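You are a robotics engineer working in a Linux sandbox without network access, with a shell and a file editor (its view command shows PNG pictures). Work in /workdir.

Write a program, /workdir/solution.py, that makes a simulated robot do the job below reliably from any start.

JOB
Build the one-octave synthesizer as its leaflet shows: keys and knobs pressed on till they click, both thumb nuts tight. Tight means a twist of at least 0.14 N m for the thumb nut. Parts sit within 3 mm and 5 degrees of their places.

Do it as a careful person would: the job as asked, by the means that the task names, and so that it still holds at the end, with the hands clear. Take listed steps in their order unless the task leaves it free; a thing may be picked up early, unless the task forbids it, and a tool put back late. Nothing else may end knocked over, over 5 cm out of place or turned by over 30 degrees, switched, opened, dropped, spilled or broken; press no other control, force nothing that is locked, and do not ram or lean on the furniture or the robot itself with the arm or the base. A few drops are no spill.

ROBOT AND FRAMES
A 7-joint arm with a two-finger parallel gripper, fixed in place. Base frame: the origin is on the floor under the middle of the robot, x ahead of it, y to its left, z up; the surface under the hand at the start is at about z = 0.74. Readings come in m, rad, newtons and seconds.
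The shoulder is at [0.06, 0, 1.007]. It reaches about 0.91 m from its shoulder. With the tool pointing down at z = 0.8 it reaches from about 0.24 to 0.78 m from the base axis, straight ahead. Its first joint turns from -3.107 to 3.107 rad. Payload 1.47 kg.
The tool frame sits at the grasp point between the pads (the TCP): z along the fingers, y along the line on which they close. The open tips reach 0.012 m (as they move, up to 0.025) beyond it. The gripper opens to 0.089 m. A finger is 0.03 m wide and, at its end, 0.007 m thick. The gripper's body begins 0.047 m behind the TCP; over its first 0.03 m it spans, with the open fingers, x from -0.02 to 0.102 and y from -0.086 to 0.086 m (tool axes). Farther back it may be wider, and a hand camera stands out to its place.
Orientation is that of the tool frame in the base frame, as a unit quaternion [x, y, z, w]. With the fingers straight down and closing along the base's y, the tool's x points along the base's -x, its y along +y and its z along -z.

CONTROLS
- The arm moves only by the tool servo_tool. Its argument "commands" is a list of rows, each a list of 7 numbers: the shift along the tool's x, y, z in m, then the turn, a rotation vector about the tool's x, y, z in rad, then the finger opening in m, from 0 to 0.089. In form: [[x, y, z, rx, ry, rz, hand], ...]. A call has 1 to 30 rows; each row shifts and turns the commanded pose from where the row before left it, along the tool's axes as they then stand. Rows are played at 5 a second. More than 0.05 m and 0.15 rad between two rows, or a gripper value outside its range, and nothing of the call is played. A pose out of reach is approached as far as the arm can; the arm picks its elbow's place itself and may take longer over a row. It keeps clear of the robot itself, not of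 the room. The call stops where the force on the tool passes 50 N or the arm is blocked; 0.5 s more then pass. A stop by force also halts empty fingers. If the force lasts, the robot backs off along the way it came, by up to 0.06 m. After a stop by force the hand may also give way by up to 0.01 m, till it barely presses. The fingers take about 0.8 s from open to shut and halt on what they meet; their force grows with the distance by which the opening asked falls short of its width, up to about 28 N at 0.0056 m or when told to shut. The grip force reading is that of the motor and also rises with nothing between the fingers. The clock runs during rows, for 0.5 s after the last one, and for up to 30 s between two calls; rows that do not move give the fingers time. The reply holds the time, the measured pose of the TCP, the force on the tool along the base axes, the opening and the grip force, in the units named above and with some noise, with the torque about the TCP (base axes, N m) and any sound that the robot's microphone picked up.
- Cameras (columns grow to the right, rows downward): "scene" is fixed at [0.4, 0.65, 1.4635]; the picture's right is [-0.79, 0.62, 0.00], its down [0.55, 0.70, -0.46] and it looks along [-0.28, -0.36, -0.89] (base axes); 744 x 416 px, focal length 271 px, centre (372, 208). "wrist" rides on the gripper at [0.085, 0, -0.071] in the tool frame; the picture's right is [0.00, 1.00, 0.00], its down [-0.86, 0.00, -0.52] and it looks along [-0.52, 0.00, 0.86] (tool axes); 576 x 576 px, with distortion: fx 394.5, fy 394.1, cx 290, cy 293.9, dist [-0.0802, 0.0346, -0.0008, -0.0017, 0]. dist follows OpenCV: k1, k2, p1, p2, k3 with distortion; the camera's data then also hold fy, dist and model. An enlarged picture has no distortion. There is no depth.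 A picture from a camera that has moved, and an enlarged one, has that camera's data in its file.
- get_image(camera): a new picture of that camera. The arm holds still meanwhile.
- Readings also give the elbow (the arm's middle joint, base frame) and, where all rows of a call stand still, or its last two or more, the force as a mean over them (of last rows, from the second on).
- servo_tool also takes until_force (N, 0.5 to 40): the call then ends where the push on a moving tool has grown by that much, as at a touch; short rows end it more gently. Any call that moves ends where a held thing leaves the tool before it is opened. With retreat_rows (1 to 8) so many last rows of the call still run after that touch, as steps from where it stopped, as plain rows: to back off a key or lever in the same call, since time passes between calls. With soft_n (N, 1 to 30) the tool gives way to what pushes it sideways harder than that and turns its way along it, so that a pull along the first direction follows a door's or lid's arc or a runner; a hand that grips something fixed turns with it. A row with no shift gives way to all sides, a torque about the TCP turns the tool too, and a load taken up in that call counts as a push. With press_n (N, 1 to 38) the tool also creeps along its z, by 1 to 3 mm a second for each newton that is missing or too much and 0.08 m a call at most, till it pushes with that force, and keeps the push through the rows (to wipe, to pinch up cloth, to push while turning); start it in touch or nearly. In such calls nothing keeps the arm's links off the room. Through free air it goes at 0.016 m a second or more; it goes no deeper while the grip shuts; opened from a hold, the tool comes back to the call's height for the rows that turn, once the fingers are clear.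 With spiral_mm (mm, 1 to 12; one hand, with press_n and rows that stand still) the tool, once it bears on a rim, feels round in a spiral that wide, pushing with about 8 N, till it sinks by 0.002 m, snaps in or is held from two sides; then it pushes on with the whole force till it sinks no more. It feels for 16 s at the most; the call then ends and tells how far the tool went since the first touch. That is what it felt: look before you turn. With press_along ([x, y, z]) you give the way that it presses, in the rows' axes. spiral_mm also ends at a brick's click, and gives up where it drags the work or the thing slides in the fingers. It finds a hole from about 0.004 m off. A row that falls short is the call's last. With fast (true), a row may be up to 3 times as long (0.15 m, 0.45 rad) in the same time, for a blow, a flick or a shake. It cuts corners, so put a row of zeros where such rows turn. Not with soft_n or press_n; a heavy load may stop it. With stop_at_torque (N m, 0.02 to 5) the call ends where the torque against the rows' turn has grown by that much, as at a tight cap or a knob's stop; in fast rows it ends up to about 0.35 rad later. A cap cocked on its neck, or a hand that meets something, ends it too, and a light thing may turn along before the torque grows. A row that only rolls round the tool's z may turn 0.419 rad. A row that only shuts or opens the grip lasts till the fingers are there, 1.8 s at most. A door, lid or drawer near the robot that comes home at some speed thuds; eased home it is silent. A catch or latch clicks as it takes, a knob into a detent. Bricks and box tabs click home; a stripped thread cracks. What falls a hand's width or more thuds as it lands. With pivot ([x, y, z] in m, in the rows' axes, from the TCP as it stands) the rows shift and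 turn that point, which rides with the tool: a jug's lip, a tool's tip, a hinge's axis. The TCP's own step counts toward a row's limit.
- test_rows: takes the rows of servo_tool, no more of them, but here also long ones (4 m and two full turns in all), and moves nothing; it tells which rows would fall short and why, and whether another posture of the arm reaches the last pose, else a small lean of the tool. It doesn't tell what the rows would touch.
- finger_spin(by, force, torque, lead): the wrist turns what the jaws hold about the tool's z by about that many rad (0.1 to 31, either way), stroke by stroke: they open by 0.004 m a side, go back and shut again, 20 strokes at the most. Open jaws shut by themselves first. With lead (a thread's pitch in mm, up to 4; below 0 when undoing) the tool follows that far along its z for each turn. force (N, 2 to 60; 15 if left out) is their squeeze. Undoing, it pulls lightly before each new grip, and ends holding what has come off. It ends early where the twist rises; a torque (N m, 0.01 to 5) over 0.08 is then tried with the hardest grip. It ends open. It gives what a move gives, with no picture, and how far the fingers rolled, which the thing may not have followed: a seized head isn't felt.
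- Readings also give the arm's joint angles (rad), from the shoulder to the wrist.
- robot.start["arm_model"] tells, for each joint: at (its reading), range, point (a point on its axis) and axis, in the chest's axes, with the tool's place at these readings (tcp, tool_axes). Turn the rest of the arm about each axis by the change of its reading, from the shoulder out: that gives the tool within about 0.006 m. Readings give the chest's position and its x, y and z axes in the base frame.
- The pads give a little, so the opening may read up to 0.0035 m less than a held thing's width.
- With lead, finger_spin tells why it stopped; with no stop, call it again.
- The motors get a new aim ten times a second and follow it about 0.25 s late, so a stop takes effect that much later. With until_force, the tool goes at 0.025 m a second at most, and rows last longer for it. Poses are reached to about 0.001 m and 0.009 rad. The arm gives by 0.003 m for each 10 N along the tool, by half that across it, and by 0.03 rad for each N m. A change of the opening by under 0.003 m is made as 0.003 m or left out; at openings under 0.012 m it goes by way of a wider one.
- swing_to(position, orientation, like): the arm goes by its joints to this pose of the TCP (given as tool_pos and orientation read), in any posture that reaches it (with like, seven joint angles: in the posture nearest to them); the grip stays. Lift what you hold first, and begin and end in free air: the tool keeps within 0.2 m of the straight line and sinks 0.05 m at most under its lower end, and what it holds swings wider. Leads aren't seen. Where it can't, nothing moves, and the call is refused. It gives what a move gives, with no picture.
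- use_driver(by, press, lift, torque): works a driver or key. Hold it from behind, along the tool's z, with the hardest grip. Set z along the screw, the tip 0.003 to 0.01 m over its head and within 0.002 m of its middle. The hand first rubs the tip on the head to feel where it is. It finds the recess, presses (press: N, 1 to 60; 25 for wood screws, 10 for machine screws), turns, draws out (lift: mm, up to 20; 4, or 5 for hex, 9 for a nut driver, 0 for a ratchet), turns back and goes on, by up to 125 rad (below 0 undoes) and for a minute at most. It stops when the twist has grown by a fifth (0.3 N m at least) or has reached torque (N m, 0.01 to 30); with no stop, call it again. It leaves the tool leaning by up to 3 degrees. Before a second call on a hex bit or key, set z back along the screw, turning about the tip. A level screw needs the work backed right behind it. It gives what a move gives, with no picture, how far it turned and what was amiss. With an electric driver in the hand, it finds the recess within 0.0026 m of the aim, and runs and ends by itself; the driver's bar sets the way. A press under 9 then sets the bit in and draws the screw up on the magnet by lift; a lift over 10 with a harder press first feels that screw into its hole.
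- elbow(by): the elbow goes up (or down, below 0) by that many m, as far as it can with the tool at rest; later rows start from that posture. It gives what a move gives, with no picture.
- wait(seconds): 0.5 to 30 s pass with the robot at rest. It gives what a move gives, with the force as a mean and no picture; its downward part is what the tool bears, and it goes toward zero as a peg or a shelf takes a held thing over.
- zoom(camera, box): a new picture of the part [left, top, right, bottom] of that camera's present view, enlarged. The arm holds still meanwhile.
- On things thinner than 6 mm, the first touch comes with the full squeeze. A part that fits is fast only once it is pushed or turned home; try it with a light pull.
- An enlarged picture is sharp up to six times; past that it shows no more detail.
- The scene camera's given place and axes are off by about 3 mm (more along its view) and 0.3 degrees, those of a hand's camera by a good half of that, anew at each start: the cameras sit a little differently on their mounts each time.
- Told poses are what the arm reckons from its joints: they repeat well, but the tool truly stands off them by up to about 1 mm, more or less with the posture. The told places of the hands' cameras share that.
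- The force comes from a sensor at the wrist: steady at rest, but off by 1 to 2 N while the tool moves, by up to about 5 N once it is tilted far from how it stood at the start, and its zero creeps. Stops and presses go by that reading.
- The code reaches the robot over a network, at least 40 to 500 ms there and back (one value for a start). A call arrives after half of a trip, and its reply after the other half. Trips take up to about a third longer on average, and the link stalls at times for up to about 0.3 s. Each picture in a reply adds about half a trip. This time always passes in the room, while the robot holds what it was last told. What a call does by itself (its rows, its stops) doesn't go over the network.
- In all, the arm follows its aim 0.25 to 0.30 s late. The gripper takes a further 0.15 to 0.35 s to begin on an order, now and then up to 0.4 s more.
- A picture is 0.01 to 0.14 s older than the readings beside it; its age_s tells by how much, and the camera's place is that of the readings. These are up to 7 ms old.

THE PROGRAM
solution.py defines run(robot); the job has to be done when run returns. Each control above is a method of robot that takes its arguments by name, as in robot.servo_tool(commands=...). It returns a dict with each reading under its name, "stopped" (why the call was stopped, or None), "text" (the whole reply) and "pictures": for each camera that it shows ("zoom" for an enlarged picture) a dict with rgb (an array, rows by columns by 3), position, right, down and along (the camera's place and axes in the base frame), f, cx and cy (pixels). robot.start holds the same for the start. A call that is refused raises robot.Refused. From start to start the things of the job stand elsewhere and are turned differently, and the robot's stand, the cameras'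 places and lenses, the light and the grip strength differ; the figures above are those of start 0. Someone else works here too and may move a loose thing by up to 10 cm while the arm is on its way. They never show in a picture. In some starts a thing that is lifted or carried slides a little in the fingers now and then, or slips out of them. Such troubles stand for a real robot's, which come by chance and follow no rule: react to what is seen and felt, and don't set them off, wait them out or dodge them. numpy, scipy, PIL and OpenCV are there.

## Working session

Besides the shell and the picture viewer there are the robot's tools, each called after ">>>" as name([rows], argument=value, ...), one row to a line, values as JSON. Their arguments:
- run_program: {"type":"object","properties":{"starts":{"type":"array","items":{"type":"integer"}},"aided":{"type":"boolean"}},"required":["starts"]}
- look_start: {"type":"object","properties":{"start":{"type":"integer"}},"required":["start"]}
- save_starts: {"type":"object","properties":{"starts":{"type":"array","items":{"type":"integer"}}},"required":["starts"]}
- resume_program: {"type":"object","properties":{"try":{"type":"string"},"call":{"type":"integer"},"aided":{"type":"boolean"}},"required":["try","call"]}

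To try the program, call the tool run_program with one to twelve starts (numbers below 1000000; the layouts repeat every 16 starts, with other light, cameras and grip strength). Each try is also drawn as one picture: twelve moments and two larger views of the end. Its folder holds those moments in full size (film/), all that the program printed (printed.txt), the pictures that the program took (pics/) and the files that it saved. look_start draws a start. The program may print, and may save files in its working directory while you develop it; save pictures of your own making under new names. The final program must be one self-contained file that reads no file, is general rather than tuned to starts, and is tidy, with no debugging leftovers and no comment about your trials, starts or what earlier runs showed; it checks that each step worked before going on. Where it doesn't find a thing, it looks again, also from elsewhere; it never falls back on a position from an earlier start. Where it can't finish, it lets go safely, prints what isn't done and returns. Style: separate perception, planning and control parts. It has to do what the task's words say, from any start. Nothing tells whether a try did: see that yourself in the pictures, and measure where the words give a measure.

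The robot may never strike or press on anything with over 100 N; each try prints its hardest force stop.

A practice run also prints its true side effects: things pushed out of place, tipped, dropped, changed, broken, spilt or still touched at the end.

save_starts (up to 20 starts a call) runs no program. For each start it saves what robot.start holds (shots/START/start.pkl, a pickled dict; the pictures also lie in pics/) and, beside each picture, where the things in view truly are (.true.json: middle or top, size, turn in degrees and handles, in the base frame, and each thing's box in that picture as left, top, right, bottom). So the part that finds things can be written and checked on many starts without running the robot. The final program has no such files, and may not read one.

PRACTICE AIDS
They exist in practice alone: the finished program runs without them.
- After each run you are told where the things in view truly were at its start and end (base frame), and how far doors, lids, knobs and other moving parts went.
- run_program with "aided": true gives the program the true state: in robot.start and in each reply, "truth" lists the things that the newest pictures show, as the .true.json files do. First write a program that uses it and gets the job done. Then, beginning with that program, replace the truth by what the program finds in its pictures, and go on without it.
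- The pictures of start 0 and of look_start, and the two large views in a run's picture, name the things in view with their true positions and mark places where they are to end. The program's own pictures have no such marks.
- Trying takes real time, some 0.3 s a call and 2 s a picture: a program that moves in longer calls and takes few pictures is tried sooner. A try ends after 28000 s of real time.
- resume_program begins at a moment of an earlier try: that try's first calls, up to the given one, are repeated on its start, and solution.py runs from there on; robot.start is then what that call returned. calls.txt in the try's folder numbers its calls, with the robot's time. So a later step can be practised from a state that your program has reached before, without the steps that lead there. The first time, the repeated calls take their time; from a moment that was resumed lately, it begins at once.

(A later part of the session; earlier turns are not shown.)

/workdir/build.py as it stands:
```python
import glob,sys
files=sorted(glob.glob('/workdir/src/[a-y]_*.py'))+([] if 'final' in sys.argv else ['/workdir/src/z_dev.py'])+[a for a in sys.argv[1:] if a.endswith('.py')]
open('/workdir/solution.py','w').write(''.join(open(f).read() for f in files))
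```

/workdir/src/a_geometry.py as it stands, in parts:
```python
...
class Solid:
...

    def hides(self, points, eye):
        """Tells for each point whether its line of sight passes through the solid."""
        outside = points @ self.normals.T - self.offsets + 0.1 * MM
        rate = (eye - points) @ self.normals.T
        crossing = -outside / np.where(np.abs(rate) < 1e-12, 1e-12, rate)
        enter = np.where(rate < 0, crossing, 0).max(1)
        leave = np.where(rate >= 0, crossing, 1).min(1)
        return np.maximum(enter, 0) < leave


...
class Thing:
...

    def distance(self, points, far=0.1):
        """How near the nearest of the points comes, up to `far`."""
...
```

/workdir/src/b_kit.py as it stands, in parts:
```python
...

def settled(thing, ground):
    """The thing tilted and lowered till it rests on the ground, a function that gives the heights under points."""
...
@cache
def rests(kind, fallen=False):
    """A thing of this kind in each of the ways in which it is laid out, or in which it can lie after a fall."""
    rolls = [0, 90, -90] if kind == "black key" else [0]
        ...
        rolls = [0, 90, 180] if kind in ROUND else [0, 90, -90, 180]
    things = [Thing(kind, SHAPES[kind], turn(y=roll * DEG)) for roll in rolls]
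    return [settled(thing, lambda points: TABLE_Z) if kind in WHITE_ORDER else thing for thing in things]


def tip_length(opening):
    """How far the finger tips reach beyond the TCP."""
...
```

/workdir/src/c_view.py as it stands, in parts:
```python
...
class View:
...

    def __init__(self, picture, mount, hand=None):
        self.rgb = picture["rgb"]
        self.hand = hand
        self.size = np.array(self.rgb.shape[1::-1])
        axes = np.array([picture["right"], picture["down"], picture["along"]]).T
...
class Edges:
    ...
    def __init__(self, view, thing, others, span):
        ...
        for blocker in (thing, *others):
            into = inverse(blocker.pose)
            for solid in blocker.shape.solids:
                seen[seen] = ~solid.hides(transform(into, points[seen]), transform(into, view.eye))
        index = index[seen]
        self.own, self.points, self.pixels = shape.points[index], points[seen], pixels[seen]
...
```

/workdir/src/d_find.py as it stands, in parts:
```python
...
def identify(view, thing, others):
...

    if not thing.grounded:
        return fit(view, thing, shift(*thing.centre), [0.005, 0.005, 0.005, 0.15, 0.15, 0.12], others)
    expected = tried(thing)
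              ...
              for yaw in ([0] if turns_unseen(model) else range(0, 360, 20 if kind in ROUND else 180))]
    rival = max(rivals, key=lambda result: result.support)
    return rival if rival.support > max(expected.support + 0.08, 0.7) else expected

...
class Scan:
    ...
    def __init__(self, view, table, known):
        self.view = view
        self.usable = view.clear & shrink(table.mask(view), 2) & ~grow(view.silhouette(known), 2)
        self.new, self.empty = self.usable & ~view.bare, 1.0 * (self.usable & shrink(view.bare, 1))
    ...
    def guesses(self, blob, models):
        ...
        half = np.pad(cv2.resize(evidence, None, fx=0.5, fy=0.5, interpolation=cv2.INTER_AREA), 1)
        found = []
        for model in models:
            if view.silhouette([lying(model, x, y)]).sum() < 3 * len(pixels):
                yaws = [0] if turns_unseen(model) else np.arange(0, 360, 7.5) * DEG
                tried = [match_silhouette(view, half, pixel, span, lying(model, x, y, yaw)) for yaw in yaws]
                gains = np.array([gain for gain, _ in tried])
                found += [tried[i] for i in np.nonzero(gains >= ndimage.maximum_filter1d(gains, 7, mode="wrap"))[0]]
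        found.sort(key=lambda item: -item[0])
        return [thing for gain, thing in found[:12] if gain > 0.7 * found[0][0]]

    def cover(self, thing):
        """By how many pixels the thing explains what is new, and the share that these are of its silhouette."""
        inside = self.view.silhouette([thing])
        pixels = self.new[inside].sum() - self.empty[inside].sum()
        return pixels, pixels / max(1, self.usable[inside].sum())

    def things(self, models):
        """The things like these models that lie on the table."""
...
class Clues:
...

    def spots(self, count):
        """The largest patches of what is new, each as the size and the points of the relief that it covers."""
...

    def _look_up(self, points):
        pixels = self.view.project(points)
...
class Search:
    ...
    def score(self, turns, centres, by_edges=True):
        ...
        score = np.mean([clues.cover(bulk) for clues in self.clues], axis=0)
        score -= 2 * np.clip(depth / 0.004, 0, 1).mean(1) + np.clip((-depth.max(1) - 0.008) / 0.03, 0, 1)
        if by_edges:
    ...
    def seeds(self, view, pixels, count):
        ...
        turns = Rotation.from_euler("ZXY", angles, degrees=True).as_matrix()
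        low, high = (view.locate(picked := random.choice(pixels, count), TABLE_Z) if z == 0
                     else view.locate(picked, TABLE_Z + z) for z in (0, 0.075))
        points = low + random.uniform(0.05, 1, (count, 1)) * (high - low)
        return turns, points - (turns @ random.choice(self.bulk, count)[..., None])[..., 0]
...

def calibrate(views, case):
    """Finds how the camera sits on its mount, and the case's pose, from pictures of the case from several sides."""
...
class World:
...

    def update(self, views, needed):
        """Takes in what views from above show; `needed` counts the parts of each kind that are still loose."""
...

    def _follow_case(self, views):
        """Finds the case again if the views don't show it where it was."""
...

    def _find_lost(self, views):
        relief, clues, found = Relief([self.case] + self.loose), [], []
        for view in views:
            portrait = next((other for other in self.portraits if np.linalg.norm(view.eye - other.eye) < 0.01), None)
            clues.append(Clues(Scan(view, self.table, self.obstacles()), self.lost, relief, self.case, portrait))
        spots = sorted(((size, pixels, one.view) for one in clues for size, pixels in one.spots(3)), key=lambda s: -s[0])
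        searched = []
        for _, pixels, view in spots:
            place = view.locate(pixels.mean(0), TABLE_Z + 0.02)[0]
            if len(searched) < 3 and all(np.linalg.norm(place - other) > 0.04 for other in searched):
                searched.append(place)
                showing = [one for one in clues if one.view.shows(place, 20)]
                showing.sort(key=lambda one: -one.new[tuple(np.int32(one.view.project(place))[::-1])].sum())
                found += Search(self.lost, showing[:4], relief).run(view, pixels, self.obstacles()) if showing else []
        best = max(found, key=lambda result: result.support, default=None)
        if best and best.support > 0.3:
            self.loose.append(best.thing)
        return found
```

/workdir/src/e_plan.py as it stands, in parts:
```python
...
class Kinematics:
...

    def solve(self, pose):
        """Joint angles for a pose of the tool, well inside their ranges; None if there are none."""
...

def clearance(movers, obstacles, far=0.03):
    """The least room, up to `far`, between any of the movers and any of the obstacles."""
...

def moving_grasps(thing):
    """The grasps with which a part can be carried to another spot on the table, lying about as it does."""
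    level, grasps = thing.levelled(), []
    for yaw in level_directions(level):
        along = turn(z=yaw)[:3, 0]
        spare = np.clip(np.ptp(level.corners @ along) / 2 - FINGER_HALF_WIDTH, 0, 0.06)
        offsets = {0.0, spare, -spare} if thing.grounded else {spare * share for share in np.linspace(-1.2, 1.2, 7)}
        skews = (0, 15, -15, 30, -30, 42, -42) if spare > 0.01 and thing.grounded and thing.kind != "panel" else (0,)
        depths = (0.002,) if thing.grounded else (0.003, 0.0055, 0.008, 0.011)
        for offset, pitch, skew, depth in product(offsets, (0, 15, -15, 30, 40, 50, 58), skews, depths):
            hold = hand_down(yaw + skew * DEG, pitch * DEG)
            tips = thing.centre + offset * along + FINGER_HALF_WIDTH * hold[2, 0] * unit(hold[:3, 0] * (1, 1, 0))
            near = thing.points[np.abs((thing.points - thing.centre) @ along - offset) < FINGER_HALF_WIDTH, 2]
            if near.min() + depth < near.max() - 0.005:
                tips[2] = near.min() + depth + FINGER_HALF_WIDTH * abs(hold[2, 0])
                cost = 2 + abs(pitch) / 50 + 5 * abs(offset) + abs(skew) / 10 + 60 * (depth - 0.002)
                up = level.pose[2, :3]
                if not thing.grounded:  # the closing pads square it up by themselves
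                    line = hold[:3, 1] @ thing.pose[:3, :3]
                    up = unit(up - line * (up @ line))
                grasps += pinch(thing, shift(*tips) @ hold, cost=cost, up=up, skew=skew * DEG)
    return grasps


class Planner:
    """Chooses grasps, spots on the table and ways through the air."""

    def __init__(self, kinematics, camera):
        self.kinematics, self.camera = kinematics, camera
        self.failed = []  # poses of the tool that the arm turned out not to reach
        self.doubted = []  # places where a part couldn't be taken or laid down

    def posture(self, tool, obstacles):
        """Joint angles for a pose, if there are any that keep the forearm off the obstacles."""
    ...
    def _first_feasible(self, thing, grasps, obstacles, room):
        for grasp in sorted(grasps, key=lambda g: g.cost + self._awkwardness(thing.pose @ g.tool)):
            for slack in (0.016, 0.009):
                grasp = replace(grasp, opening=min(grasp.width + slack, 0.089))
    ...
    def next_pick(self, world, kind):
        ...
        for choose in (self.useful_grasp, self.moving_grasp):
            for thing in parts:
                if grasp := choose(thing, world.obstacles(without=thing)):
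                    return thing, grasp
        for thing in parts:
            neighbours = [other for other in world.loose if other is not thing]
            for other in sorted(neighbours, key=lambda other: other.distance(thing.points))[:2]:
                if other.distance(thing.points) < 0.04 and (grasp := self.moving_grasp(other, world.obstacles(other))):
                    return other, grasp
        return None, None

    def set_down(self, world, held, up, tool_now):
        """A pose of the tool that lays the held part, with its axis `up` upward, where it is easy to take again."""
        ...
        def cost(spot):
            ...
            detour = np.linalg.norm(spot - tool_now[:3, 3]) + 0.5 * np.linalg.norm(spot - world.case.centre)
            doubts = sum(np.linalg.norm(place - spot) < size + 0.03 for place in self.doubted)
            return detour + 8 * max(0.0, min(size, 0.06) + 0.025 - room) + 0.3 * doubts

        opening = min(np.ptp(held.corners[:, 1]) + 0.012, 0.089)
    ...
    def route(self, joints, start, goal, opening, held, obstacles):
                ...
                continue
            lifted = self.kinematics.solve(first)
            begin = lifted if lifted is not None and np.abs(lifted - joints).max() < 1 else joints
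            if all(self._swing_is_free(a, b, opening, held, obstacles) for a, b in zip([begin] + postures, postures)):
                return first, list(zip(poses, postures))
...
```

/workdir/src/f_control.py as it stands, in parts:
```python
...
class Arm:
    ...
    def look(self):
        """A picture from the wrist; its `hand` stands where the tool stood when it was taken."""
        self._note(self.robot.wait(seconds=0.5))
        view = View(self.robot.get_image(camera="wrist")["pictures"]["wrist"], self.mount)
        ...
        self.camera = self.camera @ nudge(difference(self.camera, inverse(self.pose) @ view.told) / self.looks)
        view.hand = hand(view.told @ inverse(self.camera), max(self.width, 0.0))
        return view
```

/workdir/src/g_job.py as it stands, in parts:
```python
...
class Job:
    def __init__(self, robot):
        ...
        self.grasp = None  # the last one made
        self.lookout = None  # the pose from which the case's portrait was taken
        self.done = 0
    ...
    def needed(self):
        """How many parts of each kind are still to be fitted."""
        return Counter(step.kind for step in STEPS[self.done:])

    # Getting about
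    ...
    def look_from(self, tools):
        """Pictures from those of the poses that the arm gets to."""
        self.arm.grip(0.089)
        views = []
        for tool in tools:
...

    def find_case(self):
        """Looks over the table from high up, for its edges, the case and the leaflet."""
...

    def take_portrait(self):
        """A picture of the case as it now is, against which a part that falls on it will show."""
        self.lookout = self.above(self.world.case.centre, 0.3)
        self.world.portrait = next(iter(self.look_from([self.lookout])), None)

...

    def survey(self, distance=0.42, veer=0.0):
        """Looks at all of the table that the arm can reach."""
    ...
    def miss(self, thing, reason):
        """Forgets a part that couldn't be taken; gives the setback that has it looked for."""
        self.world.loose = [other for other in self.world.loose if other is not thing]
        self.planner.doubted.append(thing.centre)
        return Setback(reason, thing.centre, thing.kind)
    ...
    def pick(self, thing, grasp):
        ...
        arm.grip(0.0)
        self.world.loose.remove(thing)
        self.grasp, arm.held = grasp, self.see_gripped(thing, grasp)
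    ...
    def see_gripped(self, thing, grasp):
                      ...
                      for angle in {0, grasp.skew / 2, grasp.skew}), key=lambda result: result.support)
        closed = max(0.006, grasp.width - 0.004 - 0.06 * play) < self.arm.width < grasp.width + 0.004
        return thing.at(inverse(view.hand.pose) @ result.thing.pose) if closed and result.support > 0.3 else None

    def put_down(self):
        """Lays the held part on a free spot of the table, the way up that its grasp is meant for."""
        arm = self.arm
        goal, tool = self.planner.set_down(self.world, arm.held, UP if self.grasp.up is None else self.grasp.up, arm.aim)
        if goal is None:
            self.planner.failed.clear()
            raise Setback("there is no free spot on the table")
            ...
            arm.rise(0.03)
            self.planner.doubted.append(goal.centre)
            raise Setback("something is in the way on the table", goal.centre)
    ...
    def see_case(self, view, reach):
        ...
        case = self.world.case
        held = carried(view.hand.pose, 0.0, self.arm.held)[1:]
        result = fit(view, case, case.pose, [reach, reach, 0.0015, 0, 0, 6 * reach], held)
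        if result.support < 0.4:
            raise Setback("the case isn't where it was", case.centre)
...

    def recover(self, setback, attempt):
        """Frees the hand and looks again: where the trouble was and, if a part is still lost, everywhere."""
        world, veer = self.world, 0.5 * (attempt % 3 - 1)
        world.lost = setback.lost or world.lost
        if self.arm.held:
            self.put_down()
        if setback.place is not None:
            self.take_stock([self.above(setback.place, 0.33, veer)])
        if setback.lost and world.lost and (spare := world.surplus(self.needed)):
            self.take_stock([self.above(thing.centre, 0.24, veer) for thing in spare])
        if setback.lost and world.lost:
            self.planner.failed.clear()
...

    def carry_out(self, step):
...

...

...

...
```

View /workdir/tmp/m.png

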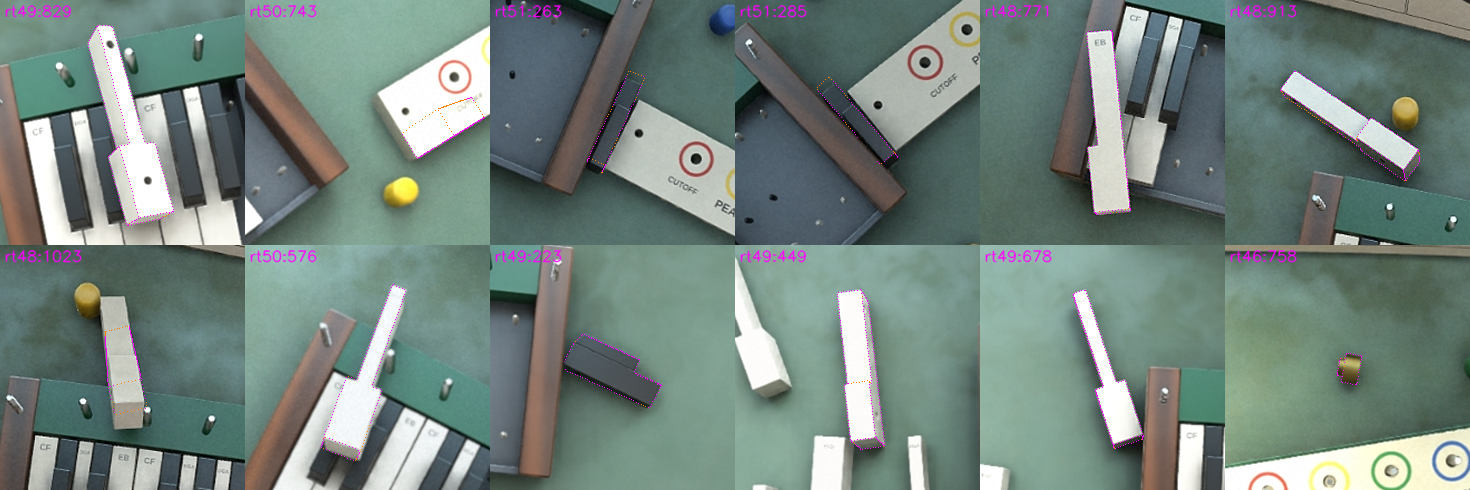

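```bash
cd /workdir && cat > tmp/e1.py <<'E'
from ed import *
# --- perception
between('d_find.py','''        found = []
        for rotation, centre, _ in zip''','def calibrate','''        found = []
        for rotation, centre, _ in zip(*self.best_of_each_sort(turns, centres, scores, 6)):
            pose = shift(*centre - rotation @ self.shape.centre)
            pose[:3, :3] = rotation
            thing = Thing(self.kind, self.shape, pose)
            found.append(self.polish(thing, [0.003, 0.003, 0.003, 0.1, 0.1, 0.1], others))
            flat = self.polish(settled(thing), [0.004, 0.004, 0, 0, 0, 0.1], others)
            found.append(Fit(flat.thing, flat.support + 0.05))  # most parts end up flat on the table
        return found

    def polish(self, thing, reach, others):
        result = refine([clues.view for clues in self.clues], thing, shift(*thing.centre), np.array(reach), others)
        score = self.score(result.thing.pose[None, :3, :3], result.thing.centre[None])[0]
        return Fit(result.thing, float(score + result.support) / 3)


''')
between('b_kit.py','def settled','@cache\ndef rests','''def settled(thing):
    """The thing tilted and lowered till it rests on the table."""
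    thing = thing.levelled()
    middle = transform(thing.pose, thing.shape.bulk.mean(0))
    corners = thing.corners - middle
    slopes = np.array(list(product(np.arange(-20, 21) / 200, repeat=2)))
    heights = (-corners[:, 2] - slopes @ corners[:, :2].T).max(1)
    best = np.argmin(heights + 0.5 * MM * np.linalg.norm(slopes, axis=1))
    tilted = thing.at(inverse(upending([*-slopes[best], 1])) @ thing.pose)
    return lying(tilted, *thing.centre[:2])


''')
between('b_kit.py','    things = [Thing(kind, SHAPES[kind], turn(y=roll','def tip_length','''    things = [Thing(kind, SHAPES[kind], turn(y=roll * DEG)) for roll in rolls]
    return [settled(thing) if kind in WHITE_ORDER else thing for thing in things]


''')
sub('d_find.py','''        low, high = (view.locate(picked := random.choice(pixels, count), TABLE_Z) if z == 0
                     else view.locate(picked, TABLE_Z + z) for z in (0, 0.075))
''','''        picked = random.choice(pixels, count)
        low, high = view.locate(picked, TABLE_Z), view.locate(picked, TABLE_Z + 0.075)
''')
sub('d_find.py','(-depth.max(1) - 0.008) / 0.03','(-depth.max(1) - 0.005) / 0.03')
sub('d_find.py','''    rival = max(rivals, key=lambda result: result.support)
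''','''    rival = max(rivals, key=lambda result: result.support + 0.05 * (result.thing.kind == thing.kind))
''')
sub('d_find.py','[0.005, 0.005, 0.005, 0.15, 0.15, 0.12]','[0.004, 0.004, 0.003, 0.06, 0.06, 0.06]')
sub('d_find.py','''~grow(view.silhouette(known), 2)''','''~grow(view.silhouette(known + view.load), 2)''')
sub('c_view.py','''        self.hand = hand
''','''        self.hand, self.load = None, []  # the hand and what it holds, where they stood for the picture
''')
sub('c_view.py','def __init__(self, picture, mount, hand=None)','def __init__(self, picture, mount)')
sub('f_control.py','''max(self.width, 0.0))
''','''max(self.width, 0.0))
        view.load = carried(view.hand.pose, 0.0, self.held)[1:]
''')
sub('f_control.py','''        """A picture from the wrist; its `hand` stands where the tool stood when it was taken."""
''','''        """A picture from the wrist."""
''')
between('d_find.py','    def update(self, views','    def _follow_case','''    def missing(self, needed):
        """How many parts of each kind haven't been found, of those that `needed` counts."""
        return needed - Counter(thing.kind for thing in self.loose)

    def surplus(self, needed):
        """The parts of those kinds of which there seem to be too many."""
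        extra = Counter(thing.kind for thing in self.loose) - needed
        return [thing for thing in self.loose if thing.kind in extra]

    def forget(self, things):
        self.loose = [thing for thing in self.loose if thing not in things]

    def update(self, views, needed):
        """Takes in what views from above show; `needed` counts the parts of each kind that are still loose."""
        self._follow_case(views)
        self.forget([thing for thing in self.loose if any(is_gone(view, thing) for view in views)])
        if self.lost in self.missing(needed):
            self.forget([thing for thing in self.surplus(needed) if any(view.shows(thing.centre) for view in views)])
            for result in self._sightings(views, set(self.missing(needed)) - {self.lost}, self.loose):
                if result.support > 0.7 and result.thing.kind in self.missing(needed):
                    self._add(result.thing)
            self._find_lost(views)
        odd = [thing for thing in self.loose if not (thing.upright and thing.grounded)]
        earlier, self.loose = [thing for thing in self.loose if thing not in odd], odd
        for thing in [result.thing for result in self._sightings(views, needed, odd)] + earlier:
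            self._add(thing)
        if self.lost not in self.missing(needed):
            self.lost = None

    def _sightings(self, views, kinds, known):
        """The parts of these kinds that the views show lying as they were laid out; the clearest first."""
        models = [model for kind in sorted(kinds) for model in rests(kind)]
        scans = [Scan(view, self.table, self.fixtures + known) for view in views if models]
        return sorted((result for scan in scans for result in scan.things(models)), key=lambda result: -result.support)

    def _add(self, thing):
        """Adds a thing unless its place is taken."""
        if all(other.distance((thing.points + thing.centre) / 2) > 0 for other in self.loose if other.grounded):
            self.loose.append(thing)

''')
between('d_find.py','    def _find_lost(self',None,'''    def _find_lost(self, views):
        """Searches the three largest spots that nothing known accounts for."""
        relief, clues = Relief([self.case] + self.loose), []
        for view in views:
            portrait = next((other for other in self.portraits if np.linalg.norm(view.eye - other.eye) < 0.01), None)
            clues.append(Clues(Scan(view, self.table, self.obstacles()), self.lost, relief, self.case, portrait))
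        searched, found = [], []
        for _, view, pixels in sorted((spot for one in clues for spot in one.spots()), key=lambda spot: -spot[0]):
            place = view.locate(pixels.mean(0), TABLE_Z + 0.02)[0]
            showing = sorted((one for one in clues if one.view.shows(place)), key=lambda one: -one.amount(place))
            if showing and len(searched) < 3 and all(np.linalg.norm(place - other) > 0.04 for other in searched):
                searched.append(place)
                found += Search(self.lost, showing[:4], relief).run(view, pixels, self.obstacles())
        best = max(found, key=lambda result: result.support, default=None)
        if best and best.support > 0.35:
            self.loose.append(best.thing)
        return found
''')
between('d_find.py','    def spots(self','    def _look_up','''    def spots(self):
        """The patches of what is new, each as its area, the view and its pixels."""
        solid = grow(shrink(self.new, 1), 1)
        labels, _ = ndimage.label(grow(solid, 8))
        areas = np.bincount(labels[solid]) * ((self.view.eye[2] - TABLE_Z) / self.view.focal[0]) ** 2
        return [(area, self.view, np.argwhere(solid & (labels == label))[:, ::-1])
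                for label, area in enumerate(areas) if area > 0.008 ** 2]

    def amount(self, place):
        """How much is new round a place."""
        return cv2.getRectSubPix(np.float32(self.new), (81, 81), tuple(self.view.project(place))).sum()

''')
# --- planning
between('e_plan.py','def moving_grasps','class Planner','''def moving_grasps(thing):
    """The grasps with which a part can be carried to another spot on the table, lying about as it does."""
    level, grasps = thing.levelled(), []
    for yaw in level_directions(level):
        along = turn(z=yaw)[:3, 0]
        half = np.ptp(level.corners @ along) / 2
        spare = np.clip(half - FINGER_HALF_WIDTH, 0, 0.06)
        utmost = 0.008 if thing.kind in ROUND else min(half + FINGER_HALF_WIDTH - 0.009, 0.06)
        offsets = np.linspace(-utmost, utmost, 13 if spare else 5)
        ways = [(offset, 0, depth) for offset in offsets for depth in (0.002, 0.005, 0.008, 0.011, 0.015, 0.02)]
        if spare > 0.01 and thing.grounded and thing.kind != "panel":
            ways += product((0, spare, -spare), (15, -15, 30, -30, 42, -42), [0.002])
        for (offset, skew, depth), pitch in product(ways, (0, 15, -15, 30, 40, 50, 58)):
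            hold = hand_down(yaw + skew * DEG, pitch * DEG)
            tips = thing.centre + offset * along + FINGER_HALF_WIDTH * hold[2, 0] * unit(hold[:3, 0] * (1, 1, 0))
            near = thing.points[np.abs((thing.points - thing.centre) @ along - offset) < FINGER_HALF_WIDTH, 2]
            if near.min() + depth < near.max() - 0.005 and (depth < 0.006 or abs(pitch) < 20):
                tips[2] = near.min() + depth + FINGER_HALF_WIDTH * abs(hold[2, 0])
                cost = (2 + abs(pitch) / 50 + abs(skew) / 10 + 100 * (depth - 0.002)
                        + 5 * abs(offset) + 100 * max(0, abs(offset) - spare))
                up = level.pose[2, :3]
                if not thing.grounded:  # the closing pads square it up by themselves
                    line = hold[:3, 1] @ thing.pose[:3, :3]
                    up = unit(up - line * (up @ line))
                grasps += pinch(thing, shift(*tips) @ hold, cost=cost, up=up, skew=skew * DEG)
    return grasps


''')
sub('e_plan.py','for slack in (0.016, 0.009):','for slack in (0.016, 0.009, 0.005) if room < 0.002 else (0.016, 0.009):')
between('e_plan.py','''        for thing in parts:
            neighbours''','    def set_down','''        for thing in parts:
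            if grasp := self.moving_grasp(thing, world.fixtures):
                fingers = hand(grasp.pose(thing), grasp.opening)
                for other in world.loose:
                    if other is not thing and clearance([fingers], [other]) < 0.004:
                        if aside := self.moving_grasp(other, world.obstacles(without=other)):
                            self.crowded += [thing.centre, other.centre]
                            return other, aside
        return None, None

''')
sub('e_plan.py','''        self.doubted = []  # places where a part couldn't be taken or laid down
''','''        self.doubted = []  # places where a part couldn't be taken
        self.crowded = []  # places where nothing more should be laid down
''')
sub('e_plan.py','''            doubts = sum(np.linalg.norm(place - spot) < size + 0.03 for place in self.doubted)
            return detour + 8 * max(0.0, min(size, 0.06) + 0.025 - room) + 0.3 * doubts
''','''            crowding = sum(np.linalg.norm(place - spot) < size + 0.05 for place in self.crowded)
            return detour + 8 * max(0.0, min(size, 0.06) + 0.025 - room) + 0.3 * crowding
''')
between('e_plan.py','    def solve(self, pose)','def clearance','''    def follow(self, joints, pose):
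        """The joint angles for a pose of the tool that are reached from the given ones; None if there are none."""
        joints = joints.copy()
        for _ in range(25):
            tool, pivots, axes = self.forward(joints)
            error = difference(tool, pose).reshape(2, 3) @ tool[:3, :3].T * [[1], [0.3]]
            if np.linalg.norm(error) < 2e-4:
                return joints
            rates = np.c_[np.cross(axes, tool[:3, 3] - pivots), 0.3 * axes][self.FREE]
            step = rates @ np.linalg.solve(rates.T @ rates + 1e-4 * np.eye(6), error.ravel())
            joints[self.FREE] += step / max(1, 2 * np.abs(step).max())
        return None

    def solve(self, pose):
        """Joint angles for a pose of the tool, well inside their ranges; None if there are none."""
        wrist = transform(pose, (0, 0, -0.247))
        if np.linalg.norm(wrist - self.shoulder) > 0.725:
            return None
        bearing = self.bearing(wrist)
        roll = wrap(bearing - heading(pose[:3, 1]) - np.pi / 2)
        for twist in (0.0, 1.3, -1.3):
            if (joints := self.follow(np.array([bearing, 0.3, 0, 1.5, twist, 1.2, roll]), pose)) is not None:
                joints = wrap(joints - self.range.mean(1)) + self.range.mean(1)
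                inside = (joints > self.range[:, 0] + 0.12) & (joints < self.range[:, 1] - 0.12)
                if inside.all() and joints[3] > 0.55 and abs(joints[4]) < 2 and abs(joints[5]) > 0.2:
                    return joints
        return None


''')
sub('e_plan.py','''            lifted = self.kinematics.solve(first)
            begin = lifted if lifted is not None and np.abs(lifted - joints).max() < 1 else joints
            if all(''','''            begin = self.kinematics.follow(joints, first)
            if begin is not None and all(''')
# --- job
sub('g_job.py','''        self.lookout = None  # the pose from which the case's portrait was taken''','''        self.lookouts = []  # the poses from which the case's portraits were taken''')
sub('g_job.py','''        return Counter(step.kind for step in STEPS[self.done:])
''','''        held = [self.arm.held.kind] if self.arm.held else []
        return Counter(step.kind for step in STEPS[self.done:]) - Counter(held)
''')
sub('g_job.py','"""How many parts of each kind are still to be fitted."""','"""How many parts of each kind should be lying about."""')
sub('g_job.py','''        self.arm.grip(0.089)
        views = []''','''        if not self.arm.held:
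            self.arm.grip(0.089)
        views = []''')
sub('g_job.py','''    def find_case(self):''','''    def either_side(self, point, distance, veer=0.0):
        """Two viewpoints that show how high the things round a point are."""
        aside = turn(z=self.kinematics.bearing(point) + veer)[:3, 1] * distance / 4
        return [self.above(point + side * aside, distance, veer) for side in (-1, 1)]

    def find_case(self):''')
between('g_job.py','    def take_portrait','    def survey','''    def take_portraits(self):
        """Pictures of the case as it now is, against which a part that falls on it will show."""
        self.lookouts = self.either_side(self.world.case.centre, 0.32)
        self.world.portraits = self.look_from(self.lookouts)

    def take_stock(self, tools):
        """Updates the case's place and the loose parts with pictures from these poses."""
        self.world.update(self.look_from(tools + (self.lookouts if self.world.lost else [])), self.needed)

''')
sub('g_job.py','''        self.world.loose = [other for other in self.world.loose if other is not thing]
''','''        self.world.forget([thing])
''')
sub('g_job.py','self.world.loose.remove(thing)','self.world.forget([thing])')
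sub('g_job.py','self.planner.doubted.append(goal.centre)','self.planner.crowded.append(goal.centre)')
between('g_job.py','''        if not thing.grounded:
            return thing.at(inverse''','    def put_down','''        closed = max(0.006, grasp.width - 0.004 - 0.06 * play) < self.arm.width < grasp.width + 0.004
        if not thing.grounded or self.world.case.hides(thing.centre[None], view.eye):
            held = closed or (not thing.grounded and self.arm.width > 0.006)
            return thing.at(inverse(view.hand.pose) @ thing.pose) if held else None
        result = max((fit_on_table(view, grasp.turned(thing, angle), 0.002 + 0.012 * play, 0.02 + play / 4, self.obstacles())
                      for angle in {0, grasp.skew / 2, grasp.skew}), key=lambda result: result.support)
        return thing.at(inverse(view.hand.pose) @ result.thing.pose) if closed and result.support > 0.3 else None

''')
sub('a_geometry.py','''    def distance(self, points, far=0.1):''','''    def hides(self, points, eye):
        """Tells for each point whether its line of sight passes through the thing."""
        points, eye = (transform(inverse(self.pose), place) for place in (points, eye))
        hidden = np.zeros(len(points), bool)
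        for solid in self.shape.solids:
            hidden[~hidden] = solid.hides(points[~hidden], eye)
        return hidden

    def distance(self, points, far=0.1):''')
between('c_view.py','''            into = inverse(blocker.pose)''','        index = index[seen]','''            seen[seen] = ~blocker.hides(points[seen], view.eye)
''')
sub('g_job.py','''        held = carried(view.hand.pose, 0.0, self.arm.held)[1:]
        result = fit(view, case, case.pose, [reach, reach, 0.0015, 0, 0, 6 * reach], held)
''','''        result = fit(view, case, case.pose, [reach, reach, 0.0015, 0, 0, 6 * reach], view.load)
''')
between('g_job.py','    def recover(self','    def stand_clear','''    def recover(self, setback, attempt):
        """Looks again, where the trouble was and, if a part is still missing, everywhere; then frees the hand."""
        world, veer = self.world, 0.5 * (attempt % 3 - 1)
        world.lost = setback.lost or world.lost
        if setback.place is not None:
            self.take_stock(self.either_side(setback.place, 0.33, veer))
        for distance in (0.36, 0.27, 0.44):
            if world.missing(self.needed) and (spare := world.surplus(self.needed)):
                self.take_stock([self.above(thing.centre, 0.24, veer) for thing in spare])
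            if world.missing(self.needed):
                self.survey(distance, veer)
            if not world.lost:
                break
        else:
            raise Failure(f"the {world.lost} isn't to be found")
        if self.arm.held:
            self.put_down()

    def carry_out(self, step):
        """Gets a part ready, fits it, and starts over after a setback."""
        world, planner, setback = self.world, self.planner, None
        planner.failed, planner.doubted, planner.crowded = [], [], []
        for attempt in range(30):
            try:
                if setback:
                    self.recover(setback, attempt)
                    setback = None
                thing, grasp = planner.next_pick(world, step.kind)
                if thing is None:
                    planner.failed.clear()
                    parts = [thing for thing in world.loose if thing.kind == step.kind]
                    world.forget(parts[:1])
                    raise Setback(f"no {step.kind} can be taken", parts[0].centre if parts else None, step.kind)
                if self.pick(thing, grasp):
                    if grasp.up is None:
                        return self.fit_part(step)
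                    self.put_down()
            except Setback as trouble:
                print(f"{step.name}: {trouble}")
                setback = trouble
        raise Failure(f"the {step.name} can't be fitted")

    def build(self):
        self.arm.rise(0.1)
        if not any(self.find_case() or self.calibrate_camera() for _ in range(3)):
            raise Failure("the case can't be measured")
        self.take_portraits()
        self.survey()
        for step in STEPS:
            self.carry_out(step)
            self.done += 1
            self.world.case = replace(self.world.case, shape=assembly(self.done))
            self.take_portraits()

''')
sub('g_job.py','self.look_from([self.lookout])','self.look_from(self.lookouts[:1])')
sub('z_dev.py','portrait=w.portrait and _pv(w.portrait)','portraits=[_pv(p) for p in w.portraits]')
sub('z_dev.py',"('things', 'strays', 'identify')","('things', 'is_gone', 'identify')")
sub('z_dev.py','_fit = fit\n','''_fl = World._find_lost
def _fl2(w, views):
    f = sorted(_fl(w, views), key=lambda r: -r.support); print('    search', [round(r.support, 2) for r in f[:4]], _fmt(f[0].thing) if f else '')
World._find_lost = _fl2
_fit = fit
''')
E
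cd tmp && python3 e1.py && cd .. && python3 - <<'E'
import re
s=open('/workdir/tmp/t37.py').read()
s=s.replace("""w.loose=[t for t in w.loose if not any(is_gone(v,t) for v in vs)]
    found=sorted(w._find_lost(vs),key=lambda r:-r.support)""","""kind=w.lost; found=[]; w._find_lost=lambda views: found.extend(World._find_lost(w,views)); w.update(vs,d['needed']); w.lost=kind
    found.sort(key=lambda r:-r.support)""")
open('/workdir/tmp/t37.py','w').write(s)
E
python3 tmp/t37.py 022_start49:829 022_start50:743 022_start51:263 022_start51:285 022_start48:771 022_start48:913 022_start48:1023 022_start50:576 022_start49:223 022_start49:449 022_start49:678 021_start46:758; python3 tmp/t36.py | grep route; python3 tmp/t13.py
```

```text
022_start49:829 DGA key 5s [0.68, 0.68, 0.68, 0.68] up [ 0.52 -0.04 -0.85] tilt149 err[-1.  0.  1.] tilt147
022_start50:743 EB key 7s [0.95, 0.93, 0.92, 0.92] up [ 0.73 -0.68 -0.03] tilt92 err[ 101. -211.   15.] tilt0
022_start51:263 black key 6s [0.56, 0.56, 0.55, 0.54] up [-0.17 -0.2  -0.96] tilt165 err[1. 1. 3.] tilt0
022_start51:285 black key 5s [0.58, 0.58, 0.57, 0.57] up [-0.15 -0.02  0.99] tilt9 err[ 1. -0.  1.] tilt0
022_start48:771 EB key 6s [0.81, 0.81, 0.81, 0.81] up [-0.05  0.01  1.  ] tilt3 err[-0.  0.  1.] tilt2
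022_start48:913 DGA key 4s [0.99, 0.99, 0.99, 0.99] up [-1.   -0.09 -0.  ] tilt90 err[-1.  0.  0.] tilt90
022_start48:1023 EB key 4s [0.89, 0.88, 0.88, 0.88] up [ 0.7   0.71 -0.08] tilt95 err[ -7. -11.   6.] tilt96
022_start50:576 DGA key 8s [0.8, 0.76, 0.76, 0.75] up [ 0.17 -0.13 -0.98] tilt167 err[-2.  2. -1.] tilt8
022_start49:223 black key 6s [0.99, 0.99, 0.93, 0.92] up [ 1.  0. -0.] tilt90 err[-1.  0.  0.] tilt90
022_start49:449 CF key 6s [1.01, 1.01, 1.01, 1.01] up [1. 0. 0.] tilt90 err[-0. -1.  0.] tilt90
022_start49:678 DGA key 4s [1.09, 1.09, 1.09, 1.09] up [ 0. -0. -1.] tilt180 err[-0. -0.  0.] tilt0
021_start46:758 thumb nut 3s [0.91, 0.91, 0.91, 0.91] up [0. 1. 0.] tilt90 err[0. 0. 1.] tilt90
021_start39 185 start r0.55 p60 goal r0.61 p-27 route False
021_start39 185 start r0.55 p60 goal r0.61 p-27 route False
021_start43 189 start r0.64 p55 goal r0.66 p-27 route True
021_start43 308 start r0.65 p0 goal r0.66 p-30 route False
021_start43 406 start r0.64 p30 goal r0.66 p-30 route False
021_start43 910 start r0.38 p31 goal r0.72 p0 route False
021_start43 910 start r0.38 p31 goal r0.72 p0 route False
0 1s ['black r0.72 p15 k0 w72', 'DGA k r0.73 p0 k0 w23']
1 0s ['black r0.63 p0 k0 w28']
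2 1s ['black r0.78 p15 k0 w28', 'black r0.84 p40 k0 w72']
3 1s ['black r0.65 p-0 k0 w28', 'DGA k r0.75 p0 k0 w23']
4 1s ['black r0.73 p15 k0 w72', 'CF ke r0.20 p30 k0 w16', 'END k r0.42 p0 k0 w23']
5 1s ['black r0.70 p-0 k0 w72', 'black r0.64 p0 k0 w72', 'black r0.75 p15 k0 w72']
6 1s ['black r0.69 p0 k0 w72', 'CF ke r0.50 p0 k0 w16']
7 1s ['black r0.83 p30 k0 w28', 'EB ke r0.71 p0 k0 w16', 'DGA k r0.79 p15 k0 w23', 'DGA k r0.71 p0 k0 w10']
8 2s ['black r0.25 p0 k0 w72', 'DGA k r0.76 p15 k0 w10', 'CF ke r0.83 p40 k15 w25', 'DGA k r0.83 p40 k0 w10', 'EB ke r0.78 p30 k0 w16']
9 1s ['black r0.79 p15 k0 w28', 'black r0.70 p-0 k0 w28']
10 0s []
11 1s ['black r0.77 p15 k0 w28', 'EB ke r0.61 p0 k0 w16']
12 1s ['black r0.26 p0 k0 w72', 'black r0.70 p-0 k0 w28']
13 1s ['panel r0.73 p0 k0 w56', 'black r0.68 p0 k0 w72']
14 1s ['black r0.34 p0 k0 w72', 'black r0.66 p-0 k0 w28', 'black r0.66 p0 k0 w28']
15 1s ['black r0.61 p0 k0 w72', 'DGA k r0.74 p0 k0 w10']
```

```bash
cd /workdir && cat > tmp/e1.py <<'E'
from ed import *
sub('d_find.py','''                found += Search(self.lost, showing[:4], relief).run(view, pixels, self.obstacles())
''','''                for result in Search(self.lost, showing[:4], relief).run(view, pixels, self.obstacles()):
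                    explained = view.silhouette([result.thing])[tuple(pixels.T[::-1])].mean()
                    found.append(Fit(result.thing, result.support * min(1.0, 0.5 + explained)))
''')
E
cd tmp && python3 e1.py && cd .. && python3 tmp/t37.py 022_start50:743 022_start51:263; sed -i 's/0.3, (0.35, 1.0), 8/0.35, (0.45, 1.0), 12/' tmp/x_drop.py; python3 build.py tmp/x_drop.py; python3 -c "import solution"; cp -r src bak/src_023
```

```text
022_start50:743 EB key 9s [np.float64(0.74), np.float64(0.73), np.float64(0.73), np.float64(0.73)] up [ 0.73 -0.68 -0.03] tilt92 err[ 101. -211.   15.] tilt0
022_start51:263 black key 7s [0.56, 0.56, 0.55, 0.54] up [-0.17 -0.2  -0.96] tilt165 err[1. 1. 3.] tilt0
```

>>> run_program(starts=[48,49,50,51], aided=true)

```text
start 48: the program ran to its end; ended at 2733 s after 1391 calls; force stops 0; side effects: none; picture: runs/023_start48/film.png
truly, at the start (base frame, m): knob panel middle [0.607, 0.066, 0.746], turned -45.0 degrees; black piano key middle [0.47, 0.176, 0.746], turned 155.0 degrees; black piano key middle [0.521, 0.247, 0.746], turned -167.0 degrees; black piano key middle [0.554, 0.316, 0.746], turned -115.0 degrees; black piano key middle [0.768, 0.143, 0.746], turned 33.0 degrees; black piano key middle [0.348, 0.176, 0.746], turned -66.0 degrees; white cf piano key middle [0.062, 0.656, 0.749], turned -86.0 degrees; white dga piano key middle [0.071, 0.537, 0.749], turned 149.0 degrees; white eb piano key middle [0.188, 0.439, 0.749], turned -56.0 degrees; white cf piano key middle [-0.038, 0.544, 0.749], turned -50.0 degrees; white dga piano key middle [0.169, 0.725, 0.749], turned 49.0 degrees; white dga piano key middle [0.333, 0.592, 0.749], turned -160.0 degrees; white eb piano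 key middle [0.249, 0.668, 0.749], turned -51.0 degrees; white end piano key middle [0.111, 0.474, 0.749], turned -65.0 degrees; thumb nut middle [0.205, 0.294, 0.747], turned -45.0 degrees; thumb nut middle [0.182, 0.538, 0.747], turned -133.0 degrees
truly, at the end (base frame, m): knob panel middle [0.389, 0.403, 0.781], turned -45.0 degrees; black piano key middle [0.375, 0.355, 0.77], turned -45.0 degrees; black piano key middle [0.358, 0.371, 0.77], turned -45.0 degrees; black piano key middle [0.325, 0.404, 0.77], turned -45.0 degrees; black piano key middle [0.391, 0.338, 0.77], turned -45.0 degrees; black piano key middle [0.308, 0.421, 0.77], turned -45.0 degrees; white cf piano key middle [0.284, 0.414, 0.765], turned -45.0 degrees; white dga piano key middle [0.368, 0.331, 0.765], turned -44.0 degrees; white eb piano key middle [0.318, 0.381, 0.765], turned -45.0 degrees; white cf piano key middle [0.334, 0.364, 0.765], turned -45.0 degrees; white dga piano key middle [0.351, 0.348, 0.765], turned -45.0 degrees; white dga piano key middle [0.301, 0.397, 0.765], turned -45.0 degrees; white eb piano key middle [0.384, 0.314, 0.765], turned -45.0 degrees; white end piano key middle [0.401, 0.298, 0.765], turned -45.0 degrees; thumb nut middle [0.318, 0.482, 0.794], turned -89.0 degrees; thumb nut middle [0.469, 0.332, 0.794], turned 135.0 degrees
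white key 6 (A): the DGA key slipped out of the fingers | DROP EB key 959 [ 54. -72. 117.] | white key 7 (B): the EB key slipped out of the fingers | white key 7 (B): there is no free way | The synthesizer is built. | cpu 162.327966924

start 49: the program ran to its end; ended at 1494 s after 1039 calls; force stops 0; side effects: oct panel is still touched; picture: runs/023_start49/film.png
truly, at the start (base frame, m): knob panel middle [0.735, -0.035, 0.746], turned 115.0 degrees; black piano key middle [0.636, -0.094, 0.746], turned 57.0 degrees; black piano key middle [0.563, -0.035, 0.746], turned -45.0 degrees; black piano key middle [0.604, 0.315, 0.746], turned 77.0 degrees; black piano key middle [0.372, 0.141, 0.746], turned -29.0 degrees; black piano key middle [0.508, 0.038, 0.746], turned 117.0 degrees; white cf piano key middle [0.48, 0.557, 0.749], turned -40.0 degrees; white dga piano key middle [0.202, 0.401, 0.749], turned -44.0 degrees; white eb piano key middle [0.257, 0.226, 0.749], turned -131.0 degrees; white cf piano key middle [0.118, 0.423, 0.749], turned 95.0 degrees; white dga piano key middle [0.323, 0.544, 0.749], turned -25.0 degrees; white dga piano key middle [0.308, 0.341, 0.749], turned -42.0 degrees; white eb piano key middle [0.19, 0.593, 0.749], turned -40.0 degrees; white end piano key middle [0.261, 0.391, 0.749], turned -52.0 degrees; thumb nut middle [0.668, 0.261, 0.747], turned -157.0 degrees; thumb nut middle [0.545, 0.379, 0.747], turned 178.0 degrees
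truly, at the end (base frame, m): knob panel middle [0.492, 0.286, 0.838], turned -44.0 degrees; black piano key middle [0.476, 0.245, 0.77], turned -45.0 degrees; black piano key middle [0.459, 0.261, 0.77], turned -44.0 degrees; black piano key middle [0.492, 0.229, 0.77], turned -44.0 degrees; black piano key middle [0.408, 0.311, 0.77], turned -44.0 degrees; black piano key middle [0.425, 0.294, 0.77], turned -44.0 degrees; white cf piano key middle [0.385, 0.303, 0.765], turned -44.0 degrees; white dga piano key middle [0.452, 0.238, 0.765], turned -44.0 degrees; white eb piano key middle [0.418, 0.27, 0.765], turned -44.0 degrees; white cf piano key middle [0.435, 0.254, 0.765], turned -44.0 degrees; white dga piano key middle [0.469, 0.221, 0.765], turned -44.0 degrees; white dga piano key middle [0.401, 0.287, 0.765], turned -44.0 degrees; white eb piano key middle [0.486, 0.205, 0.765], turned -44.0 degrees; white end piano key middle [0.503, 0.188, 0.765], turned -44.0 degrees; thumb nut middle [0.668, 0.261, 0.747], turned -157.0 degrees; thumb nut middle [0.545, 0.379, 0.747], turned 178.0 degrees
panel: there is no free spot on the table | panel: there is no free spot on the table | panel: there is no free spot on the table | Gave up: the panel can't be fitted | Not done: panel, left thumb nut, right thumb nut, red knob, yellow knob, green knob, blue knob | cpu 396.677112308

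start 50: the program ran to its end; ended at 2875 s after 1668 calls; force stops 0; side effects: none; picture: runs/023_start50/film.png
truly, at the start (base frame, m): knob panel middle [0.654, 0.128, 0.746], turned -48.0 degrees; black piano key middle [0.838, -0.001, 0.746], turned -48.0 degrees; black piano key middle [0.435, 0.163, 0.746], turned -50.0 degrees; black piano key middle [0.87, 0.218, 0.746], turned 36.0 degrees; black piano key middle [0.608, 0.001, 0.746], turned 65.0 degrees; black piano key middle [0.512, 0.04, 0.746], turned 22.0 degrees; white cf piano key middle [0.397, 0.542, 0.749], turned -23.0 degrees; white dga piano key middle [0.256, 0.505, 0.749], turned -47.0 degrees; white eb piano key middle [0.265, 0.366, 0.749], turned -46.0 degrees; white cf piano key middle [0.08, 0.492, 0.749], turned -77.0 degrees; white dga piano key middle [0.271, 0.587, 0.749], turned -41.0 degrees; white dga piano key middle [0.561, 0.399, 0.749], turned -126.0 degrees; white eb piano key middle [0.254, 0.671, 0.749], turned -45.0 degrees; white end piano key middle [0.257, 0.437, 0.749], turned -39.0 degrees; thumb nut middle [0.373, 0.25, 0.747], turned 139.0 degrees; thumb nut middle [0.276, 0.285, 0.747], turned -86.0 degrees
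truly, at the end (base frame, m): knob panel middle [0.495, 0.367, 0.781], turned -46.0 degrees; black piano key middle [0.496, 0.302, 0.77], turned -46.0 degrees; black piano key middle [0.415, 0.386, 0.77], turned -46.0 degrees; black piano key middle [0.48, 0.319, 0.77], turned -46.0 degrees; black piano key middle [0.464, 0.335, 0.77], turned -46.0 degrees; black piano key middle [0.431, 0.369, 0.77], turned -45.0 degrees; white cf piano key middle [0.391, 0.379, 0.765], turned -46.0 degrees; white dga piano key middle [0.407, 0.362, 0.765], turned -46.0 degrees; white eb piano key middle [0.423, 0.346, 0.765], turned -46.0 degrees; white cf piano key middle [0.44, 0.329, 0.765], turned -46.0 degrees; white dga piano key middle [0.456, 0.312, 0.765], turned -46.0 degrees; white dga piano key middle [0.473, 0.295, 0.765], turned -46.0 degrees; white eb piano key middle [0.489, 0.278, 0.765], turned -46.0 degrees; white end piano key middle [0.505, 0.261, 0.765], turned -46.0 degrees; thumb nut middle [0.426, 0.447, 0.794], turned 122.0 degrees; thumb nut middle [0.574, 0.294, 0.794], turned 10.0 degrees
yellow knob: the yellow knob slipped out of the fingers | green knob: the green knob slipped out of the fingers | blue knob: the blue knob slipped out of the fingers | blue knob: the blue knob doesn't go on | The synthesizer is built. | cpu 177.566319888

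start 51: the program ran to its end; ended at 1731 s after 1163 calls; force stops 0; side effects: oct panel is still touched; picture: runs/023_start51/film.png
truly, at the start (base frame, m): knob panel middle [0.58, 0.166, 0.746], turned -49.0 degrees; black piano key middle [0.262, 0.3, 0.746], turned 31.0 degrees; black piano key middle [0.569, 0.037, 0.746], turned 114.0 degrees; black piano key middle [0.809, 0.278, 0.746], turned -123.0 degrees; black piano key middle [0.703, 0.194, 0.746], turned -131.0 degrees; black piano key middle [0.708, 0.027, 0.746], turned -43.0 degrees; white cf piano key middle [0.336, 0.591, 0.749], turned -46.0 degrees; white dga piano key middle [0.135, 0.569, 0.749], turned -109.0 degrees; white eb piano key middle [0.221, 0.705, 0.749], turned -45.0 degrees; white cf piano key middle [0.055, 0.494, 0.749], turned -132.0 degrees; white dga piano key middle [0.292, 0.713, 0.749], turned -39.0 degrees; white dga piano key middle [0.373, 0.543, 0.749], turned -48.0 degrees; white eb piano key middle [0.301, 0.638, 0.749], turned -39.0 degrees; white end piano key middle [0.166, 0.427, 0.749], turned 153.0 degrees; thumb nut middle [0.407, 0.177, 0.747], turned -36.0 degrees; thumb nut middle [0.338, 0.224, 0.747], turned 161.0 degrees
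truly, at the end (base frame, m): knob panel middle [0.452, 0.396, 0.838], turned -43.0 degrees; black piano key middle [0.371, 0.413, 0.77], turned -43.0 degrees; black piano key middle [0.422, 0.365, 0.77], turned -44.0 degrees; black piano key middle [0.439, 0.349, 0.77], turned -43.0 degrees; black piano key middle [0.388, 0.397, 0.77], turned -43.0 degrees; black piano key middle [0.457, 0.333, 0.77], turned -43.0 degrees; white cf piano key middle [0.399, 0.357, 0.765], turned -44.0 degrees; white dga piano key middle [0.365, 0.389, 0.765], turned -43.0 degrees; white eb piano key middle [0.45, 0.309, 0.765], turned -43.0 degrees; white cf piano key middle [0.348, 0.405, 0.765], turned -44.0 degrees; white dga piano key middle [0.433, 0.325, 0.765], turned -43.0 degrees; white dga piano key middle [0.416, 0.341, 0.765], turned -43.0 degrees; white eb piano key middle [0.382, 0.373, 0.765], turned -43.0 degrees; white end piano key middle [0.467, 0.293, 0.765], turned -43.0 degrees; thumb nut middle [0.407, 0.177, 0.747], turned -36.0 degrees; thumb nut middle [0.338, 0.224, 0.747], turned 161.0 degrees
panel: there is no free spot on the table | panel: there is no free spot on the table | panel: there is no free spot on the table | Gave up: the panel can't be fitted | Not done: panel, left thumb nut, right thumb nut, red knob, yellow knob, green knob, blue knob | cpu 448.81620743900004
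```

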